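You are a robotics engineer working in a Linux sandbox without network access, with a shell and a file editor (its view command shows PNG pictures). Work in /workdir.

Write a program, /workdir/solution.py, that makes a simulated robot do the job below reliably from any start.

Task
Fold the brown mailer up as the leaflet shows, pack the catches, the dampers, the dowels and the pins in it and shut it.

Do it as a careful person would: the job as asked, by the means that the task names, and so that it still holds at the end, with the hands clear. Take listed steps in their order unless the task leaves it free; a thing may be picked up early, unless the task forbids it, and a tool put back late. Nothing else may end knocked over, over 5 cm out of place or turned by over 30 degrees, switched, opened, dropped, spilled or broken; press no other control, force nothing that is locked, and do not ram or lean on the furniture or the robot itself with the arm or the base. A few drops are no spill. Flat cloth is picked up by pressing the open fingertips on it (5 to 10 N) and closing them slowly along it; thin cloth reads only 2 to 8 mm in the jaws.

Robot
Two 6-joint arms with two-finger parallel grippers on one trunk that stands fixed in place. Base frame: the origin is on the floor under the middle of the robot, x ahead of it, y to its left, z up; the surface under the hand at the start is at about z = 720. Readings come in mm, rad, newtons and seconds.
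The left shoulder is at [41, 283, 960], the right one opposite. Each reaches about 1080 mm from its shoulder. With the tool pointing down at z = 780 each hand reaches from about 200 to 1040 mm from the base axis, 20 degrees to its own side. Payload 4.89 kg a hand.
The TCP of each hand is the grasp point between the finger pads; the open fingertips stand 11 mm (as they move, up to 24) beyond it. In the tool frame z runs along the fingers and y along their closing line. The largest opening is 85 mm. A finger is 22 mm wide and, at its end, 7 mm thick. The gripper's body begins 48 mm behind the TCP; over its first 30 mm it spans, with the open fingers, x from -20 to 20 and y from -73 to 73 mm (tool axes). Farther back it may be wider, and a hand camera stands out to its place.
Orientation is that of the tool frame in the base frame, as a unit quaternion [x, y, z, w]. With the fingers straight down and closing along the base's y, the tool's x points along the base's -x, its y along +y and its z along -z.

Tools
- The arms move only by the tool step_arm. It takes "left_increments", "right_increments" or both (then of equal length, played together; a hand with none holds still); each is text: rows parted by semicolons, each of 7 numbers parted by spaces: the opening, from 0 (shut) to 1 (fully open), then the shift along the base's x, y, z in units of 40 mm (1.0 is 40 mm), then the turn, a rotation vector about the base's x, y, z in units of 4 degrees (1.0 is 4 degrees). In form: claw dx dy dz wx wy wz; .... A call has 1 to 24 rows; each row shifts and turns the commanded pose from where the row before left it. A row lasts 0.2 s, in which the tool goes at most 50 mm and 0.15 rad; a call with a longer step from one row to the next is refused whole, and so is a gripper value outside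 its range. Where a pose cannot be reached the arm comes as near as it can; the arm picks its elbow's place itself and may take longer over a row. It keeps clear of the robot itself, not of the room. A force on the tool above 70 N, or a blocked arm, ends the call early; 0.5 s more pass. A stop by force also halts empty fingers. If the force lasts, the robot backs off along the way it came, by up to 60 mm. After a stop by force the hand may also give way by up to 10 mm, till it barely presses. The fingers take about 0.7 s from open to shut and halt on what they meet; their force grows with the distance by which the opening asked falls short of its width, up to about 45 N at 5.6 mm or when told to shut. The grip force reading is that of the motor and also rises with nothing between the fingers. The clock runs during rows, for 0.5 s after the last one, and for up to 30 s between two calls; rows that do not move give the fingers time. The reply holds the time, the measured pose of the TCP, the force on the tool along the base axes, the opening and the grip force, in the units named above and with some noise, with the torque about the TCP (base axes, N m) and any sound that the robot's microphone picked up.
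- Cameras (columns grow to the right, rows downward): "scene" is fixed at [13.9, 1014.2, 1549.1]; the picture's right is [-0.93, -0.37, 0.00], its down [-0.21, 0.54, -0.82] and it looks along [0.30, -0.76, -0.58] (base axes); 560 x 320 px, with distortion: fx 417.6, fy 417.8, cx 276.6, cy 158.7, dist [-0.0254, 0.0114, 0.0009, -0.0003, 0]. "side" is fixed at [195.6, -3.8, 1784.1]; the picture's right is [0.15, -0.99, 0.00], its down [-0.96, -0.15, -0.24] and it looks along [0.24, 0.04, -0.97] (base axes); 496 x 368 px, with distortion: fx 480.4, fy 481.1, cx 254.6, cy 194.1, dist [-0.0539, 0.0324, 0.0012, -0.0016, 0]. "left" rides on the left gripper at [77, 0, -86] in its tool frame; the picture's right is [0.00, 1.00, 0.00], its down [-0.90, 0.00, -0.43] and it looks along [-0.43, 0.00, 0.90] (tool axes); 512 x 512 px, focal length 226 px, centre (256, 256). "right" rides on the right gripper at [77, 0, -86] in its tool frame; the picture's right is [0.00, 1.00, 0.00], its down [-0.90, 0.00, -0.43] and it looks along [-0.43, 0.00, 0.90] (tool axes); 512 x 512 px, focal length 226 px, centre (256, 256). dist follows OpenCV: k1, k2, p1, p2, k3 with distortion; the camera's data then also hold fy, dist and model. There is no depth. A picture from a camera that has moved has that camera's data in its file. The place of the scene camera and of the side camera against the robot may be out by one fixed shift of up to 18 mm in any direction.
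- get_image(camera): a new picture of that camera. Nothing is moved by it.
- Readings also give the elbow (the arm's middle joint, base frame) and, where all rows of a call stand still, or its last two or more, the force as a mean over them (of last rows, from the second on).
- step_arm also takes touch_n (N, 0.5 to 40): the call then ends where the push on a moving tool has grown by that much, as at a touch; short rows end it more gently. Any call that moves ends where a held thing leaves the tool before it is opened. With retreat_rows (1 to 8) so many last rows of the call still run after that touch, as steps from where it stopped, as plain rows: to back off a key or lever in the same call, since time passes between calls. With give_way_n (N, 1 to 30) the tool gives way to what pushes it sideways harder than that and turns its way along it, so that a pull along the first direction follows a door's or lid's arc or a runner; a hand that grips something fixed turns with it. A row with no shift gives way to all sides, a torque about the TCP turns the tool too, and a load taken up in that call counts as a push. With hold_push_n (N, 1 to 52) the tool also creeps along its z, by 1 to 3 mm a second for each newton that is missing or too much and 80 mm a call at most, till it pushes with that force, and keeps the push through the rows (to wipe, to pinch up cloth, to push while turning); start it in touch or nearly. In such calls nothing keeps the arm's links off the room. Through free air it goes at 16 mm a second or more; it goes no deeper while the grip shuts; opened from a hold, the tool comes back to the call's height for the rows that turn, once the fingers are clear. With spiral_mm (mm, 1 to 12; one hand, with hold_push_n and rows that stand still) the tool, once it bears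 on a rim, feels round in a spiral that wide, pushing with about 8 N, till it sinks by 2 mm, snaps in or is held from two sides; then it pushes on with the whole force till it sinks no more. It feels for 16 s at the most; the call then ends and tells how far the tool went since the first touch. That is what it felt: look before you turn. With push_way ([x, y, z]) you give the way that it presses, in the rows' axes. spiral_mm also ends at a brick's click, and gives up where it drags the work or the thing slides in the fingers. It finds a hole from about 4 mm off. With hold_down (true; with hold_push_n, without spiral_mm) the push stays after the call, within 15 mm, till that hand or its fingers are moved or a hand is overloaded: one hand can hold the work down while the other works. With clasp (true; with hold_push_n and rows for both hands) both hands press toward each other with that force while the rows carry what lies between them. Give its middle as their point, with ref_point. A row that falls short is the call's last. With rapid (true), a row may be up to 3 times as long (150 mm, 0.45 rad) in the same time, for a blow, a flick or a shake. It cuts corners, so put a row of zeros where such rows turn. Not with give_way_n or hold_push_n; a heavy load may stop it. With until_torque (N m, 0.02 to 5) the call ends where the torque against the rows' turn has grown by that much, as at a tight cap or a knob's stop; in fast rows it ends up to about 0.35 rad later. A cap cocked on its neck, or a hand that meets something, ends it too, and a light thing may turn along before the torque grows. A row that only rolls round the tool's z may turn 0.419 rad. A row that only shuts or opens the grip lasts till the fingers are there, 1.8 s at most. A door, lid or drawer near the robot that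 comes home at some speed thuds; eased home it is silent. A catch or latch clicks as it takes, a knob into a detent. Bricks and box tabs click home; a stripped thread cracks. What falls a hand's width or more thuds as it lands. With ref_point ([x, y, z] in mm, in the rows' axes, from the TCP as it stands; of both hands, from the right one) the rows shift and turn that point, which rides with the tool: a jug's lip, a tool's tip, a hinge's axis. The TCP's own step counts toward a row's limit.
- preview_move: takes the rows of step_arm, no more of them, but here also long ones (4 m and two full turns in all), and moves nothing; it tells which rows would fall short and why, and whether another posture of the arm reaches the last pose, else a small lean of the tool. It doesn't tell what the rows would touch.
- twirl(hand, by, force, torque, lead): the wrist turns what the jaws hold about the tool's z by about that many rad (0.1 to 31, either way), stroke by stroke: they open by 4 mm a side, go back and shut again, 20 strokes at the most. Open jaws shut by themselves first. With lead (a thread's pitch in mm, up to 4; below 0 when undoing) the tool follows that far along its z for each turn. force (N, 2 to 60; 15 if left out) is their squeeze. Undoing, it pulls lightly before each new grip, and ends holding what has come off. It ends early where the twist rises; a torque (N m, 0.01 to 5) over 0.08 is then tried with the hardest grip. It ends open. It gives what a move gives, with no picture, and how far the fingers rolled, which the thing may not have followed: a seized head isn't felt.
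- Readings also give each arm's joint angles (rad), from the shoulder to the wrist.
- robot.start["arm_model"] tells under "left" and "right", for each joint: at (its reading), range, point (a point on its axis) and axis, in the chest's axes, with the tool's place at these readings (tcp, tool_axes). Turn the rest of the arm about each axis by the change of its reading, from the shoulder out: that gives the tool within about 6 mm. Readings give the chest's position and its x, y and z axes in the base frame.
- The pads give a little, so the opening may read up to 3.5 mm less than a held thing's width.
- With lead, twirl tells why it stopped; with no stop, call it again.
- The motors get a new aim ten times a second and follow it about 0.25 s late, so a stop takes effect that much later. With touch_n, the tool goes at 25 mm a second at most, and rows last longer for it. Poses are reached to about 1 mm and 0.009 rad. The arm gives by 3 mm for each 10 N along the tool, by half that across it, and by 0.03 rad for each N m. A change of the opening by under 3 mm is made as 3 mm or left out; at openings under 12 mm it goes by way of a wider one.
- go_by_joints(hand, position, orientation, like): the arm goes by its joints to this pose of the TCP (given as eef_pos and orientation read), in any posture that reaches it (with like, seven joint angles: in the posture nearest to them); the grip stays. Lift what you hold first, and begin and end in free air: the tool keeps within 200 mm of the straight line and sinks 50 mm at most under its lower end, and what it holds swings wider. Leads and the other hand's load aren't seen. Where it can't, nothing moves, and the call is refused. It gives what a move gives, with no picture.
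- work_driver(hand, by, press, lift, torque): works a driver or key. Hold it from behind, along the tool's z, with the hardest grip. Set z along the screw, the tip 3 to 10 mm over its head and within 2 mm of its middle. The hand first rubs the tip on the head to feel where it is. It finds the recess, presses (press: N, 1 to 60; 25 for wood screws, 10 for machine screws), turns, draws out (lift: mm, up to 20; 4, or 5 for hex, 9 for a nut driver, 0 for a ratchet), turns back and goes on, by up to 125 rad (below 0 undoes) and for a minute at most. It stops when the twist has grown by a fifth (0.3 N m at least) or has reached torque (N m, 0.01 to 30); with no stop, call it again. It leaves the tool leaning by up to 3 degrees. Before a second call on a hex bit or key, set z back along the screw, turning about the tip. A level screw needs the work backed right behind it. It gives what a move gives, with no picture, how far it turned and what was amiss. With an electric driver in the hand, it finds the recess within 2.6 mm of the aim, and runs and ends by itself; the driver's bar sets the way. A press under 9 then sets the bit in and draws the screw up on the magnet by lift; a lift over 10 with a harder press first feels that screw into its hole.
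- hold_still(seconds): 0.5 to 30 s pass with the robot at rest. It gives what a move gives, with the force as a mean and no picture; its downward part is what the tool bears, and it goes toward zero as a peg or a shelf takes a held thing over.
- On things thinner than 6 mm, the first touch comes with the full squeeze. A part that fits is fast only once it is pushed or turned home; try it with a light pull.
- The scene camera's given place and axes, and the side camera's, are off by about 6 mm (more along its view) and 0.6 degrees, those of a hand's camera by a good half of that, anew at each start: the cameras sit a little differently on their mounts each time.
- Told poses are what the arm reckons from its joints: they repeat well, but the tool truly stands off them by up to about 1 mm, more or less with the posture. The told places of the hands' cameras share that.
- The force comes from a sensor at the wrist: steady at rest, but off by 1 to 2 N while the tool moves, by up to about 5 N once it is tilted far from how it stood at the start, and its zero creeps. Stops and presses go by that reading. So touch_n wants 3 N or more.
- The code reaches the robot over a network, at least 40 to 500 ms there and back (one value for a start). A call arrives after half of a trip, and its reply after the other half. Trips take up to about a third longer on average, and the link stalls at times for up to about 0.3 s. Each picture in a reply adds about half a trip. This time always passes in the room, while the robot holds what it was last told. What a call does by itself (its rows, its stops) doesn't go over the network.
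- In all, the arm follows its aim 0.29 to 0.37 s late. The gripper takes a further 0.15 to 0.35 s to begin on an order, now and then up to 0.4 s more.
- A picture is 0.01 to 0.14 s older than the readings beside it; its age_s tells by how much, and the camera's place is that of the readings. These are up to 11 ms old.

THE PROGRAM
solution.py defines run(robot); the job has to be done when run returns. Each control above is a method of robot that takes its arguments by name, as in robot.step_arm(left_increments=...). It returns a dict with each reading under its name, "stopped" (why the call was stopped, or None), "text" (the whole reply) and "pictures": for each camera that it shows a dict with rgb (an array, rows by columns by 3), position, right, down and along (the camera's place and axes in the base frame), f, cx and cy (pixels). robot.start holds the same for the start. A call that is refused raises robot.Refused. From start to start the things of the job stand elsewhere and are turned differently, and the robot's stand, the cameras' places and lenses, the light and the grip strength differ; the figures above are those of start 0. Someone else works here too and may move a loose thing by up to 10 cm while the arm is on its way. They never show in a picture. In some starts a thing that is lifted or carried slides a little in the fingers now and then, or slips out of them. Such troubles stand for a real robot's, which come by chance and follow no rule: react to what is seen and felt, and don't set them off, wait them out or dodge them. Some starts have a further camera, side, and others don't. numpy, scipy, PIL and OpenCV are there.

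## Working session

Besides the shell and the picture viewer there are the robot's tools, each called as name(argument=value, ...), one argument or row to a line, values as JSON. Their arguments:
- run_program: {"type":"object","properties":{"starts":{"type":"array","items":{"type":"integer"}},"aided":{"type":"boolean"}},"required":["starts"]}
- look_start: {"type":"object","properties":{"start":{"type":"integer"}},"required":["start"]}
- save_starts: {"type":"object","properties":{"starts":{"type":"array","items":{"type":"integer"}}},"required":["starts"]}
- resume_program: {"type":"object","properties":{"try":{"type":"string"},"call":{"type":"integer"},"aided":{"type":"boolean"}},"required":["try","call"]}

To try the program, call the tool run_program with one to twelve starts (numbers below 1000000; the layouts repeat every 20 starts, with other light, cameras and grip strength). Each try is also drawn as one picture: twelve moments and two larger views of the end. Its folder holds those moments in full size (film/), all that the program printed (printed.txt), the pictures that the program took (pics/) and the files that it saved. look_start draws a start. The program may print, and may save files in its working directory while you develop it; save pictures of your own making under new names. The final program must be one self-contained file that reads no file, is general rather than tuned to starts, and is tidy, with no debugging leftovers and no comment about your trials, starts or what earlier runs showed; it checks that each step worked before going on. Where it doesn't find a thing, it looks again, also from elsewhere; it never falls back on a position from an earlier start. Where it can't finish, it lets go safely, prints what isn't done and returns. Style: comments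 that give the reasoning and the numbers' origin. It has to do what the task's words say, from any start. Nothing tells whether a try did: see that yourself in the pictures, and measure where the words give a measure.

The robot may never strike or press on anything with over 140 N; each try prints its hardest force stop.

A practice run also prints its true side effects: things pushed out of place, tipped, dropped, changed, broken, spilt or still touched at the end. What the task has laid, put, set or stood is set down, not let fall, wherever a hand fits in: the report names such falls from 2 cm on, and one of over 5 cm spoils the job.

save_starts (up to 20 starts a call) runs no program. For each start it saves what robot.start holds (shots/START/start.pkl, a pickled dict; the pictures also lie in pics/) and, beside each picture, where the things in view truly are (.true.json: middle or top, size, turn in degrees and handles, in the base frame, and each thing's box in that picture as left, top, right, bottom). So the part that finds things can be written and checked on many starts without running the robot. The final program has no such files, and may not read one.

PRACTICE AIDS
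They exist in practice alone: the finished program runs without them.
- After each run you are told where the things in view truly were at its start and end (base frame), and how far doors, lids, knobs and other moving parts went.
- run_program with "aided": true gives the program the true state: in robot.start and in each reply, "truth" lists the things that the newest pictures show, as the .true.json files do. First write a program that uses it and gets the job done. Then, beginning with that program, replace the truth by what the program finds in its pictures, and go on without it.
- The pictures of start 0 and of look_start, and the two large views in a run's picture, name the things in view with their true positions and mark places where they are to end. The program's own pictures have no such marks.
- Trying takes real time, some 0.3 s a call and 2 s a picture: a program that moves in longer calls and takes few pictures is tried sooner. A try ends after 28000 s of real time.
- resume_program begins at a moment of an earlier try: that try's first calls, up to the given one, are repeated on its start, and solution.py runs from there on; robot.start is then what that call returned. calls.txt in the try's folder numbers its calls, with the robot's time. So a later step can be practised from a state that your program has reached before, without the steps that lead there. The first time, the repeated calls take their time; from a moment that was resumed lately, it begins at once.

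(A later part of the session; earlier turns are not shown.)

```bash
cd /workdir; ls; ls src dev; cat src/a_base.py
```

```text
__pycache__
dev
pics
runs
shots
solution.py
src
start0
dev:
base.py
col.py
dbg.py
e1.py
e2.py
e3.py
e4.py
e5.py
e6.py
e7.py
geo.py
lay.py
lib.py
log.sh
main.py
mk.sh
off.py
ops.py
ortho.py
see.py
see2.py
t1.py
t2.py
t3.py
t4.py
t5.py
t6.py
truthpts.pkl
v.py

src:
a_base.py
b_see.py
c_lay.py
log.sh
mk.py
z_dev.py
"""Fold the brown mailer as its leaflet shows, pack the four cartons in it and shut it.

Lengths are in mm, angles in degrees, forces in newtons. Most moves are given in the mailer's frame: its origin is the
middle of the floor panel, on the table; y runs toward the lid, x to the right of that. Everything is found with the
two hand cameras, which every start has. The sizes of the things and of the gripper were measured in pictures.

Folded card springs back: a crease keeps about 0.58 x (largest angle - 11). So each one is bent well past its goal.
"""
import math
import re

import cv2
import numpy as np
from scipy.spatial.transform import Rotation

TABLE = 720.0
BOARD = 2.7
# Points of the tool frame by which moves are given.
END = (0, 0, 24)              # the end of the shut fingers
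BALL = 3.0                    # the radius to which a fingertip is rounded
TIP = (0, 0, 24 - BALL)       # the middle of that rounding
KNOB = (0, 0, 15)             # the middle of the shut fingers, where they reach their full thickness


class Snag(Exception):
    """A move or a check has failed."""


def need(condition, complaint):
    if not condition:
        raise Snag(complaint)


def sin(a): return math.sin(math.radians(a))
def cos(a): return math.cos(math.radians(a))
def vec(*a): return np.array(a, float)
def polar(r, a): return vec(r * cos(a), r * sin(a))
def wrap(a): return (a + 180) % 360 - 180
def turn_z(a): return np.array([(cos(a), -sin(a), 0), (sin(a), cos(a), 0), (0, 0, 1)])


def attitude(spin, lean_x, lean_y):
    """The tool's axes when it points down with its camera toward azimuth spin, and its body then leans along x and y."""
    upright = np.column_stack([(cos(spin), sin(spin), 0), (sin(spin), -cos(spin), 0), (0, 0, -1)])
    return Rotation.from_rotvec(np.radians([-lean_y, lean_x, 0])).as_matrix() @ upright


def reach(opening):
    """How far the fingertips stand beyond the TCP. They swing on 57 mm links: 24 mm when shut, 11 mm when open."""
    return math.sqrt(57 ** 2 - (opening / 2 - 6) ** 2) - 32.7


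def hand_rods(opening):
    """Rods (one end, other end, radius) in the tool frame that cover the fingers, and those that cover the rest."""
    half, tip = opening / 2, reach(opening)
    fingers = [((0, 0, -62), (0, 0, -70), 24)]
    for s in (-1, 1):
        fingers += [((0, s * (half + 6), tip - 5), (0, s * (half + 6), tip - 38), 14),
                    ((0, s * (half + 14), tip - 46), (0, s * 46, -64), 20),
                    ((0, s * half, tip - 42), (0, s * 13, -60), 19)]
    return fingers, [((-30, 0, -102), (82, 0, -102), 30), ((0, 0, -130), (0, 0, -300), 56)]


def balls(rods, p, R):
    """The rods as rows of balls (middle, radius), with the tool at p and R."""
    return [(p + R @ middle, r) for a, b, r in rods for middle in np.linspace(a, b, int(2 * math.dist(a, b) / r) + 2)]


class Frame:
    """A place and heading on the table top."""

    def __init__(self, x, y, yaw, **_):
        self.origin, self.yaw, self.R = vec(x, y, TABLE), yaw, turn_z(yaw)

    def out(self, points): return self.origin + np.asarray(points, float) @ self.R.T
    def into(self, points): return (np.asarray(points, float) - self.origin) @ self.R


BASE = Frame(0, 0, 0)


# ---------------------------------------------------------------- moving the arms

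class Hand:
    """Collects a path of commanded poses, one for each row of 0.2 s, till it is run."""

    def __init__(self, rig, name, side):
        self.rig, self.name, self.side = rig, name, side      # side: the sign of the mailer's x on which it works
        self.path, self.angles, self.w, self.point = [], vec(180, 0, 0), self.width, vec(*END)
        self.zero = np.zeros(3)
        self.grey, self.mount = None, np.zeros(6)             # the table's colour in its camera; that camera's error
        self.resync()

    @property
    def width(self): return self.rig.last[self.name + '_width']

    @property
    def other(self): return self.rig.left if self is self.rig.right else self.rig.right

    def pose(self):
        last = self.rig.last
        return vec(*last[self.name + '_eef_pos']), Rotation.from_quat(last[self.name + '_orientation']).as_matrix()

    def resync(self):
        """Take the measured pose for the commanded one, as the robot does after a stop or on letting go of a load."""
        self.p, self.R = self.sent = self.pose()
        return self.read_angles()

    def read_angles(self):
        axis = np.cross([0, 0, 1], -self.R[:, 2])
        axis *= math.atan2(np.linalg.norm(axis), -self.R[2, 2]) / max(np.linalg.norm(axis), 1e-9)
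        x = Rotation.from_rotvec(-axis).apply(self.R[:, 0])
        spin = self.angles[0] + wrap(math.degrees(math.atan2(x[1], x[0])) - self.angles[0])
        self.angles = vec(spin, math.degrees(axis[1]), -math.degrees(axis[0]))
        return self

    def step(self, p, R, w):
        self.p, self.R = p, R
        self.path.append((p, R, w))

    def to(self, frame, place, spin=None, lean=None, w=None, point=None, speed=150, rate=35, steps=None):
        """Take a point of the tool straight to a place; spin and lean are those of attitude(), in this frame.

        The opening w changes at once, or along the way if the number of steps is given."""
        w_before, start, goal = self.w, self.angles, self.angles.copy()
        if w is not None:
            self.w = w
        if point is not None:
            self.point = vec(*point)
        if spin is not None:
            goal[0] = (spin + frame.yaw) % 360                # the wrist's range has its middle at 180
        if lean is not None:
            goal[1:] = frame.R[:2, :2] @ lean
        a, b = self.p + self.R @ self.point, frame.out(place)
        turn = abs(goal[0] - start[0]) + np.linalg.norm(goal[1:] - start[1:])
        n = steps or max(1, math.ceil(max(np.linalg.norm(b - a) / speed, turn / rate) / .2 - 1e-6))
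        for k in range(1, n + 1):
            R = attitude(*(start + (goal - start) * k / n))
            self.step(a + (b - a) * k / n - R @ self.point, R, w_before + (self.w - w_before) * k / n if steps else self.w)
        self.angles = goal
        return self

    def by(self, frame, shift, **how): return self.to(frame, self.aim(frame) + shift, **how)

    def swing(self, frame, pivot, turn, rate=20):
        """Turn the whole hand about a pivot by a rotation vector."""
        pivot, turn, p, R = frame.out(pivot), frame.R @ turn, self.p, self.R
        n = math.ceil(np.linalg.norm(turn) / (.2 * rate))
        for k in range(1, n + 1):
            part = Rotation.from_rotvec(turn * k / n, degrees=True).as_matrix()
            self.step(pivot + part @ (p - pivot), part @ R, self.w)
        return self.read_angles()

    def wait(self, rows=2, w=None):
        if w is not None:
            self.w = w
        self.path += [(self.p, self.R, self.w)] * rows
        return self

    def run(self, **options):
        self.rig.run(**options)
        return self

    def rest(self):
        """Run the path and two more rows, in which the arm catches up."""
        return self.wait().run()

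    def settle(self): return self.rest().resync()

    def rows(self, poses):
        """The text for step_arm. Each row makes up for the rounding of the one before."""
        text = []
        for p, R, w in poses:
            shift = np.round((p - self.sent[0]) / 40, 3)
            twist = np.round(Rotation.from_matrix(R @ self.sent[1].T).as_rotvec(degrees=True) / 4, 3)
            self.sent = self.sent[0] + shift * 40, Rotation.from_rotvec(twist * 4, degrees=True).as_matrix() @ self.sent[1]
            text.append(' '.join('%.3f' % v for v in (min(w / 85, 1), *shift, *twist)))
        return '; '.join(text)

    def aim(self, frame): return frame.into(self.p + self.R @ self.point)

    def at(self, frame):
        p, R = self.pose()
        return frame.into(p + R @ self.point)

    def raw_force(self):
        last = self.rig.last
        return vec(*last.get(self.name + '_mean force', last[self.name + '_ft_force']))

    def tare(self):
        self.zero = self.raw_force()
        return self

    def force(self, frame): return (self.raw_force() - self.zero) @ frame.R

    def can_reach(self, place, R):
        """The wrist, 290 mm up the tool, has to keep 285 mm from the arm's base and within 920; a margin is added."""
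        wrist = place - 290 * R[:, 2]
        return 305 < math.dist(wrist[:2], (60, -420 * self.side)) < 880 and place[0] > 235


class Rig:
    def __init__(self, robot):
        self.robot, self.last, self.clicks = robot, robot.start, 0
        self.hands = self.left, self.right = Hand(self, 'left', -1), Hand(self, 'right', 1)

    def run(self, carrying=False, **options):
        """Play the hands' paths together. A stop raises Snag, unless it is a touch that was asked for."""
        hands = [hand for hand in self.hands if hand.path]
        n = max((len(hand.path) for hand in hands), default=0)
        paths = {hand: hand.wait(n - len(hand.path)).path for hand in hands}
        for hand in hands:
            hand.path = []
        done = 0
        while done < n:
            rows = {hand.name + '_increments': hand.rows(paths[hand][done:done + 24]) for hand in hands}
            self.last = self.robot.step_arm(**rows, **options)
            note(self.last)  #D
            why, text = self.last['stopped'], self.last['text']
            self.clicks += sum(line.count('click') for line in text.splitlines() if line.startswith('heard'))
            if why and 'left the tool' in why and not carrying:
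                # Card that slides off a finger counts as a thing lost; the rest of the path still holds.
                done += int(re.search(r'in row (\d+)', text).group(1)) - 1
                for hand in hands:
                    hand.sent = hand.pose()
            elif why or 'now the measured' in text:
                for hand in hands:
                    hand.resync()
                need(why and 'touch' in why and 'touch_n' in options, why or 'a pose was out of reach')
                return
            else:
                done += 24

    def shoot(self, *hands):
        return [Shot(hand, self.robot.get_image(camera=hand.name)['pictures'][hand.name]) for hand in hands or self.hands]
```

```bash
cd /workdir; cat src/b_see.py
```

```text
# ---------------------------------------------------------------- what the things look like

class Shape:
    """Flat panels joined by hinges. A state is a dict: x, y, yaw and the fold angle of any panel, in degrees."""

    def __init__(self, panels, height, thickness):
        # panels: name -> (parent, a point of the hinge, the way from the hinge into the panel, anticlockwise outline)
        self.panels, self.height, self.thickness = panels, height, thickness
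        rim, face = [], []
        for i, (_, _, _, outline) in enumerate(panels.values()):
            outline = np.array(outline, float)
            for a, b in zip(outline, np.roll(outline, -1, 0)):
                length = np.linalg.norm(b - a)
                n = int(length // 6)
                rim += [(i, *(a + (b - a) * (k + .5) / n), *(b - a) / length) for k in range(n)]
            low, high = outline.min(0), outline.max(0)
            face += [(i, x, y) for x in np.arange(low[0] + 6, high[0], 18) for y in np.arange(low[1] + 6, high[1], 18)
                     if cv2.pointPolygonTest(outline.astype('f4'), (x, y), True) > 2]
        rim, face = np.array(rim), np.array(face)
        self.rim_panel, self.face_panel = rim[:, 0].astype(int), face[:, 0].astype(int)
        self.rim, self.along, self.face = flat(rim[:, 1:3]), flat(rim[:, 3:]), flat(face[:, 1:])

    def frames(self, state):
        """For each panel the rotation and shift from the flat blank into the base frame."""
        found = {None: (turn_z(state['yaw']), vec(state['x'], state['y'], TABLE + self.height + state.get('z', 0)))}
        for name, (parent, hinge, (u, v), _) in self.panels.items():
            R, t = found[parent]
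            angle = state.get(name, 0)
            if angle:
                K = np.array([(0, 0, -u), (0, 0, -v), (u, v, 0)])
                turned = R @ (np.eye(3) + sin(angle) * K + (1 - cos(angle)) * K @ K)
                R, t = turned, t + (R - turned)[:, :2] @ hinge
            found[name] = R, t
        return [np.array(part) for part in zip(*(found[name] for name in self.panels))]

    def place(self, state, panel, points):
        R, t = self.frames(state)
        return np.einsum('nij,nj->ni', R[panel], points) + t[panel]

    def outlines(self, state):
        return [flat(outline) @ R.T + t for R, t, (_, _, _, outline) in zip(*self.frames(state), self.panels.values())]


def flat(points): return np.pad(np.asarray(points, float), ((0, 0), (0, 1)))
def rectangle(x0, x1, y0, y1): return [(x0, y0), (x1, y0), (x1, y1), (x0, y1)]


def mirror(outline, sx, sy=1):
    return [(sx * x, sy * y) for x, y in outline][::sx * sy]


def mailer_panels():
    """The blank, measured in close pictures. Its origin is the middle of the floor, y runs toward the lid."""
    flap = [(82.5, 213.6), (82.5, 242), (79.6, 252), (72.5, 259.8), (61.5, 263.7)]
    notch = [(-10.5 * cos(a), -109.3 + 10.5 * sin(a)) for a in range(0, 181, 30)]
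    panels = {'floor': (None, (0, 0), (0, 0), rectangle(-98, 98, -54, 54)),
              'front': ('floor', (0, -54), (0, -1), notch + [(95, -109.3), (95, -54), (-95, -54), (-95, -109.3)]),
              'back': ('floor', (0, 54), (0, 1), rectangle(-95, 95, 54, 109)),
              'lid': ('back', (0, 109), (0, 1), rectangle(-87, 87, 109, 213.6)),
              'flap': ('lid', (0, 213.6), (0, 1), flap + mirror(flap, -1))}
    ear = [(95, 57), (144.5, 57), (144.5, 92), (119.7, 105.9), (95, 107.6)]
    wing = [(87, 111.5), (100.8, 116.2), (112.9, 126.4), (125.5, 143.6), (132.9, 157.3), (132.9, 192.5), (87, 208.1)]
    inner = [(213, 19), (215.4, 21), (215.4, 36), (213, 38), (213, 48.8), (160, 51.8)]
    for s in (-1, 1):
        for name, parent, hinge, outline in (
                ('front ear', 'front', 95, mirror(ear, 1, -1)),
                ('back ear', 'back', 95, ear),
                ('outer', 'floor', 98, rectangle(98, 153.3, -55.5, 55.5)),
                ('top', ('outer', s), 153.3, rectangle(153.3, 160, -52, 52)),
                ('inner', ('top', s), 160, mirror(inner, 1, -1) + inner),
                ('wing', 'lid', 87, wing)):
            panels[name, s] = parent, (s * hinge, 0), (s, 0), mirror(outline, s)
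    return panels


MAILER = Shape(mailer_panels(), BOARD / 2, BOARD)
# Colours as (log red/green, log green/blue) after the grey table is made neutral.
BROWN = vec(.22, .31)


# ---------------------------------------------------------------- pictures

class Shot:
    """A picture of a hand's camera, with the robot's own parts masked out."""

    def __init__(self, hand, picture):
        self.hand, self.position = hand, vec(*picture['position'])
        self.axes = np.array([picture['right'], picture['down'], picture['along']], float)
        self.f, self.centre = picture['f'], vec(picture['cx'], picture['cy']) - .5
        rgb = cv2.GaussianBlur(picture['rgb'].astype('f4'), (0, 0), .6) + 2
        self.size = rgb.shape[1::-1]
        self.seen = ~self.robot_mask()
        if hand.grey is None:
            # Most of the first picture is table.
            pixels = rgb[self.seen]
            hand.grey = np.median(pixels[np.ptp(pixels, axis=1) < .25 * pixels.max(1)], 0)
        r, g, b = cv2.split(np.log(rgb / hand.grey))
        self.colour, self.light = np.dstack([r - g, g - b]), np.minimum(np.minimum(r, g), b)
        self.card = self.tinted(BROWN)
        self.rgb = picture['rgb']  #D

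    def robot_mask(self):
        u, v = np.meshgrid(np.arange(1.5, self.size[0], 4), np.arange(1.5, self.size[1], 4))
        rays = np.dstack([(u - self.centre[0]) / self.f, (v - self.centre[1]) / self.f, np.ones_like(u)]) @ self.axes
        rays /= np.linalg.norm(rays, axis=2, keepdims=True)
        mask = np.zeros(u.shape, bool)
        hand, other = self.hand, self.hand.other
        p, R = other.pose()
        forearm = (0, 0, -310), (hand.rig.last[other.name + '_elbow'] - p) @ R, 110
        parts = balls(hand_rods(hand.width)[0], *hand.pose()) + balls(sum(hand_rods(other.width), [forearm]), p, R)
        for middle, radius in parts:
            d = middle - self.position
            mask |= rays @ d > math.sqrt(max(d @ d - radius ** 2, 1))
        return cv2.resize(mask.astype('u1'), self.size, interpolation=cv2.INTER_NEAREST) > 0

    def tinted(self, colour):
        """0 for grey, 1 for this colour, and 0 again for other hues or a far stronger tint."""
        strength = self.colour @ colour / (colour @ colour)
        astray = np.abs(self.colour @ (-colour[1], colour[0])) / (colour @ colour)
        return (np.clip(strength, 0, 1) * np.clip(4 - 5 * astray, 0, 1) * np.clip(5 - 2 * strength, 0, 1)).astype('f4')

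    def project(self, points):
        mount = self.hand.mount
        d = ((points - self.position) @ self.axes.T - mount[:3]) @ cv2.Rodrigues(np.radians(mount[3:]))[0]
        return self.centre + self.f * d[..., :2] / np.maximum(d[..., 2:], 1)

    def silhouette(self, shape, state):
        covered = np.zeros(self.size[::-1], 'f4')
        for outline in shape.outlines(state):
            cv2.fillPoly(covered, [np.round(16 * np.clip(self.project(outline), -3000, 3000)).astype('i4')], 1, shift=4)
        return covered

    def sample(self, image, pixels):
        """The image at these pixels, and whether each of them is in free view."""
        rows = pixels.reshape(-1, pixels.shape[-2], 2).astype('f4')
        values = cv2.remap(image, rows, None, cv2.INTER_LINEAR)
        seen = cv2.remap(self.seen.astype('u1'), rows, None, cv2.INTER_NEAREST) > 0
        return values.reshape(pixels.shape[:-1] + image.shape[2:]), seen.reshape(pixels.shape[:-1])


def match_edges(shape, state, shot, image, span):
    """Follow the shape's silhouette and look, up to span pixels to either side, for where the image falls from 1 to 0.

    Gives for each silhouette point in view its index, its place on the panel, its normal in the picture,
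    the edge's place along that normal and whether an edge is there at all."""
    half, index = vec(0, 0, shape.thickness / 2), shape.rim_panel
    upper, lower, ahead = (shot.project(shape.place(state, index, shape.rim + d)) for d in (half, -half, half + shape.along))
    normal = (ahead - upper)[:, ::-1] * (1, -1)
    normal /= np.linalg.norm(normal, axis=1, keepdims=True) + 1e-9
    # Either face of the board may form the silhouette, and to either side when a panel is seen edge on.
    k = np.tile(np.arange(len(index)), 2)
    normal = np.vstack([normal, -normal])
    face = np.where(((upper - lower)[k] * normal).sum(1) >= 0, 1, -1)[:, None]
    start = np.where(face > 0, upper[k], lower[k])
    hidden, seen = shot.sample(shot.silhouette(shape, state), start[:, None] + vec(2, 4, -2)[:, None] * normal[:, None])
    keep = seen.all(1) & (hidden[:, :2].max(1) < .1)
    if not keep.any():
        return None
    k, normal, face, start = k[keep], normal[keep], face[keep], start[keep]
    offsets = np.arange(-span - 2.5, span + 2.6, .5)
    profile, seen = shot.sample(image, start[:, None] + offsets[:, None] * normal[:, None])
    windows = np.lib.stride_tricks.sliding_window_view
    fall = windows(profile, 11, 1) @ vec(1, 1, 1, 1, 1, 0, -1, -1, -1, -1, -1) / 5 * windows(seen, 11, 1).all(2)
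    best = np.argmax(fall - .25 * np.abs(offsets[5:-5]) / span, 1)
    around = windows(profile, 11, 1)[np.arange(len(k)), best]
    inside, outside = around[:, :2].mean(1), around[:, -2:].mean(1)
    # The area under the fall places it to a fraction of a pixel.
    share = np.clip((around - outside[:, None]) / np.maximum(inside - outside, .1)[:, None], 0, 1)
    edge = offsets[5:-5][best] + .5 * (share.sum(1) - 5.5)
    found = (fall[np.arange(len(k)), best] > .35) & (outside < .5)
    return k, shape.rim[k] + face * half, normal, (start * normal).sum(1) + edge, found


def fit(shape, state, slack, shots, images, spans=(12, 7, 4, 3), calibrate=False):
    """Move the shape till its silhouette lies on the pictures' edges; slack gives the spread expected of each entry.

    With calibrate the cameras' errors on their mounts are found too. Returns the state and, for each panel,
    how many silhouette points are in view and how many of them lie on an edge."""
    names = list(slack)
    hands = list(dict.fromkeys(shot.hand for shot in shots)) if calibrate else []
    prior = vec(*(state.get(n, 0) for n in names), *[0] * 6 * len(hands))
    # The mounts are off by about 4 mm and 0.4 degrees.
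    spread = vec(*slack.values(), *[4, 4, 4, .4, .4, .4] * len(hands))
    values = np.concatenate([prior[:len(names)]] + [hand.mount for hand in hands])

    def adopt(values):
        for hand, mount in zip(hands, values[len(names):].reshape(-1, 6)):
            hand.mount = mount
        return {**state, **dict(zip(names, values))}

    def misses(values):
        now = adopt(values)
        return np.concatenate([(shot.project(shape.place(now, shape.rim_panel[k], points)) * normal).sum(1) - edge
                               for shot, (k, points, normal, edge, _) in matches])

    for span in spans:
        matches = [(shot, match_edges(shape, adopt(values), shot, image, span)) for shot, image in zip(shots, images)]
        matches = [(shot, match) for shot, match in matches if match]
        if not matches:
            return state, {name: (0, 0) for name in shape.panels}
        found = np.concatenate([match[4] for _, match in matches])
        miss = misses(values)
        slopes = np.column_stack([(misses(values + step) - miss) / .02 for step in .02 * np.eye(len(values))])
        change = np.zeros(len(values))
        for _ in range(8):
            # Neighbouring points err together, so each counts as good to 1.5 px only. Stray ones fade out.
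            weight = found / (1 + ((miss + slopes @ change) / (span / 4)) ** 2) ** 2 / 1.5 ** 2
            change = -np.linalg.solve(slopes.T * weight @ slopes + np.diag(spread ** -2),
                                      slopes.T * weight @ miss + (values - prior) / spread ** 2)
        values = values + change
    on_edge = found & (np.abs(misses(values)) < 2)
    panel = np.concatenate([shape.rim_panel[match[0]] for _, match in matches])
    return adopt(values), {name: ((panel == i).sum(), on_edge[panel == i].sum()) for i, name in enumerate(shape.panels)}


def agreement(tally, names=None):
    """The share of the silhouette that the pictures bear out; a few points alone prove little."""
    seen, on_edge = np.sum([tally[name] for name in names or tally], 0)
    return on_edge / (seen + 2)


def search(points, worth, poses):
    """The pose (x, y, yaw) at which the points score best. worth(world points) gives each point's score."""
    best = -np.inf, None
    for yaw in poses[2]:
        shifts = np.stack(np.meshgrid(poses[0], poses[1], [TABLE]), -1).reshape(-1, 1, 3)
        score = worth(points @ turn_z(yaw).T + shifts).mean(1)
        k = score.argmax()
        best = max(best, (score[k], dict(x=shifts[k, 0, 0], y=shifts[k, 0, 1], yaw=yaw)), key=lambda b: b[0])
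    return best


def around(middle, span, step): return middle + np.arange(-span, span + step / 2, step)


def search_mailer(shots, state, span, turn):
    """Where the mailer, folded as in state, covers most brown: first coarsely, then finely."""
    points = MAILER.place({**state, 'x': 0, 'y': 0, 'yaw': 0}, MAILER.face_panel, MAILER.face) - (0, 0, TABLE)

    def worth(world):
        return merged(shots, [shot.card for shot in shots], world, .5)

    for span, step, turn, turn_step, every in ((span, 20, turn, 10, 2), (20, 4, 8, 2, 1)):
        poses = around(state['x'], span, step), around(state['y'], span, step), around(state['yaw'], turn, turn_step)
        state = {**state, **search(points[::every], worth, poses)[1]}
    return state


def scan_fold(shots, state, name, angles):
    """The angle of one crease at which the mailer's silhouette takes in most brown and least else."""
    gains = [(shot.card - .5) * shot.seen for shot in shots]

    def worth(angle):
        # Where the pictures can't tell, the expected angle stays: each degree from it costs a pixel.
        return sum((shot.silhouette(MAILER, {**state, name: angle}) * gain).sum()
                   for shot, gain in zip(shots, gains)) - .5 * abs(angle - state.get(name, 0))

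    return max(angles, key=worth)


class Carton:
    """A coloured carton. Its top bears a white label, which leaves a coloured stripe along one long side."""
    HEIGHT, STRIPE = 18, .28

    def __init__(self, name, length, width, colour, slot):
        self.name, self.length, self.width, self.colour, self.slot = name, length, width, vec(*colour), slot
        x, y, border = length / 2, width / 2, width * (.5 - self.STRIPE)
        self.label = Shape({'label': (None, (0, 0), (0, 0), rectangle(-x, x, -y, border))}, self.HEIGHT, 0)
        row = np.linspace(4 - x, x - 4, 7)
        self.probes = vec(*[(u, v, self.HEIGHT) for v in (3 - y, -2, border - 3, (y + border) / 2, -4 - y) for u in row],
                          *[(s * (x + 4), v, self.HEIGHT) for s in (-1, 1) for v in (4 - y, -2, border - 3)],
                          *[(u, -4 - y, 0) for u in row])
        self.state = None

    @property
    def frame(self): return Frame(**self.state)

    def find(self, shots, grid, z=0):
        """Look for the carton among these places (x, y); z is the height that it stands on."""
        tints = [shot.tinted(self.colour) for shot in shots]
        tops = flat(grid) + (0, 0, TABLE + z + self.HEIGHT)
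        strength = merged(shots, [cv2.GaussianBlur(np.maximum(2 * t - 1, 0), (0, 0), 3) for t in tints], tops[None])[0]
        for _ in range(3):
            k = strength.argmax()
            if strength[k] > .05 and self.examine(shots, tints, tops[k], z):
                return True
            strength[np.linalg.norm(tops - tops[k], axis=1) < 45] = 0
        return False

    def examine(self, shots, tints, top, z):
        patch = top + flat(lattice(-60, 60, -60, 60, 4))
        views = []
        for shot, tint in zip(shots, tints):
            light, seen = shot.sample(shot.light, shot.project(patch))
            if seen.mean() > .5:
                # The label is an eighth of the patch, and what lies round it more than half.
                low, high = np.percentile(light[seen], (50, 95))
                views.append((shot, tint, np.clip((shot.light - low) / max(high - low, .2), 0, 1).astype('f4')))
        if not views:
            return False
        shots, tints, whites = zip(*views)

        def worth(world):
            white = 2 * merged(shots, whites, world, .5) - 1
            tint = np.minimum(3 * merged(shots, tints, world, 1 / 3) - 1, 1)      # white print thins the stripe's colour
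            # A coloured side may pass for the stripe, but it can't cover both probes beyond the label's other edge.
            beyond = np.minimum(tint[:, 28:35], tint[:, 41:])
            return np.hstack([white[:, :21], 2 * tint[:, 21:28], -white[:, 28:41], -beyond])

        probes = self.probes + (0, 0, z)
        state = search(probes, worth, (around(top[0], 36, 4), around(top[1], 36, 4), around(0, 180, 10)))[1]
        state, tally = fit(self.label, {**state, 'z': z}, dict(x=5, y=5, yaw=8), shots, whites, (5, 3, 3))
        # The same label would fit a carton turned half round; now that it's placed well, let the stripe decide.
        x, y, _ = Frame(**state).out((0, -self.STRIPE * self.width, 0))
        score, state = max(search(probes, worth, ([state['x']], [state['y']], [state['yaw']])),
                           search(probes, worth, ([x], [y], [state['yaw'] + 180])), key=lambda found: found[0])
        self.quality = score, agreement(tally)  #D
        if score > .45 and agreement(tally) > .45:
            self.state = state
            return True
        return False


def lattice(x0, x1, y0, y1, step):
    return np.stack(np.meshgrid(np.arange(x0, x1 + 1, step), np.arange(y0, y1 + 1, step), indexing='ij'), -1).reshape(-1, 2)


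def merged(shots, images, world, unseen=0):
    """The mean over the shots that see each point."""
    samples = [shot.sample(image, shot.project(world)) for shot, image in zip(shots, images)]
    count = sum(seen.astype(int) for _, seen in samples)
    return np.where(count, sum(value * seen for value, seen in samples) / np.maximum(count, 1), unseen)


class Table:
    """The table's front and side edges and the leaflet's foot, from a view of the table top from above."""

    def __init__(self, shots):
        xs, ys = np.arange(150, 1150, 3.), np.arange(-750, 750, 3.)
        world = np.stack(np.meshgrid(xs, ys, [TABLE], indexing='ij'), -1)[:, :, 0]
        views = [shot.sample(shot.light, shot.project(world)) for shot in shots]
        light = np.ma.array([v for v, _ in views], mask=[~seen for _, seen in views])

        def first_line(places, steps):
            # An edge shows in the same place all along its length; the median passes over things and specks.
            strength = np.ma.median(np.abs(np.ma.mean(steps, 0)), 1).filled(0)
            strong = strength > max(.035, 4 * np.median(strength[:15]))
            return places[strong.argmax()] if strong.any() else places[-1]

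        near = np.flatnonzero(xs < 650)[:0:-1]
        self.front = first_line(xs[near], (light[:, near + 1] - light[:, near - 1])[:, :, np.abs(ys) < 500])
        band = light[:, (xs > self.front + 20) & (xs < self.front + 350)].swapaxes(1, 2)
        outward = np.flatnonzero(ys > 400)[:-1], np.flatnonzero(ys < -400)[:0:-1]
        self.left, self.right = (first_line(ys[k], band[:, k + 1] - band[:, k - 1]) for k in outward)

        # The leaflet leans back on its white lower border: a line with white just behind it and none just before.
        whites = [np.clip((shot.light - .2) / .3, 0, 1).astype('f4') for shot in shots]
        probes = vec(*[(u, v, 0) for u in (6, -6) for v in np.linspace(-200, 200, 14)], *[(6, v, 0) for v in (-240, -222, 222, 240)])
        signs = np.repeat((1, -1, -1), (14, 14, 4))

        def worth(world): return signs * (2 * merged(shots, whites, world, .5) - 1)

        foot = search(probes, worth, (around(self.front + 450, 170, 7), around(0, 300, 50), around(0, 24, 3)))[1]
        score, foot = search(probes, worth, (around(foot['x'], 16, 2), around(foot['y'], 60, 10), around(foot['yaw'], 3, 1)))
        self.leaflet, self.found = Frame(**foot), score > .45 and self.front > 160
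        self.dbg = score, foot  #D

    def gap(self, points):
        """How far each point is from the leaflet and from what lies behind it."""
        x, y, z = np.moveaxis(self.leaflet.into(points), -1, 0)
        # It is 420 wide (its ends are known to about 20), and goes back by 0.5 for each mm of height.
        x, y = (.5 * z - x) * np.where(z > 5, .9, 1), np.abs(y) - 230
        return np.minimum(np.maximum(x, y), 0) + np.hypot(np.maximum(x, 0), np.maximum(y, 0))

    def places(self, step, margin=0):
        return lattice(self.front + margin, self.front + 600, self.right + margin, self.left - margin, step)


def make_cartons():
    return [Carton('catches', 66, 38, (-.56, .54), (-35, -18)), Carton('dampers', 70, 36, (-.42, -.51), (-33, 24)),
            Carton('dowels', 56, 38, (1.04, .13), (40, -18)), Carton('pins', 52, 36, (.21, 1.1), (42, 24))]
```

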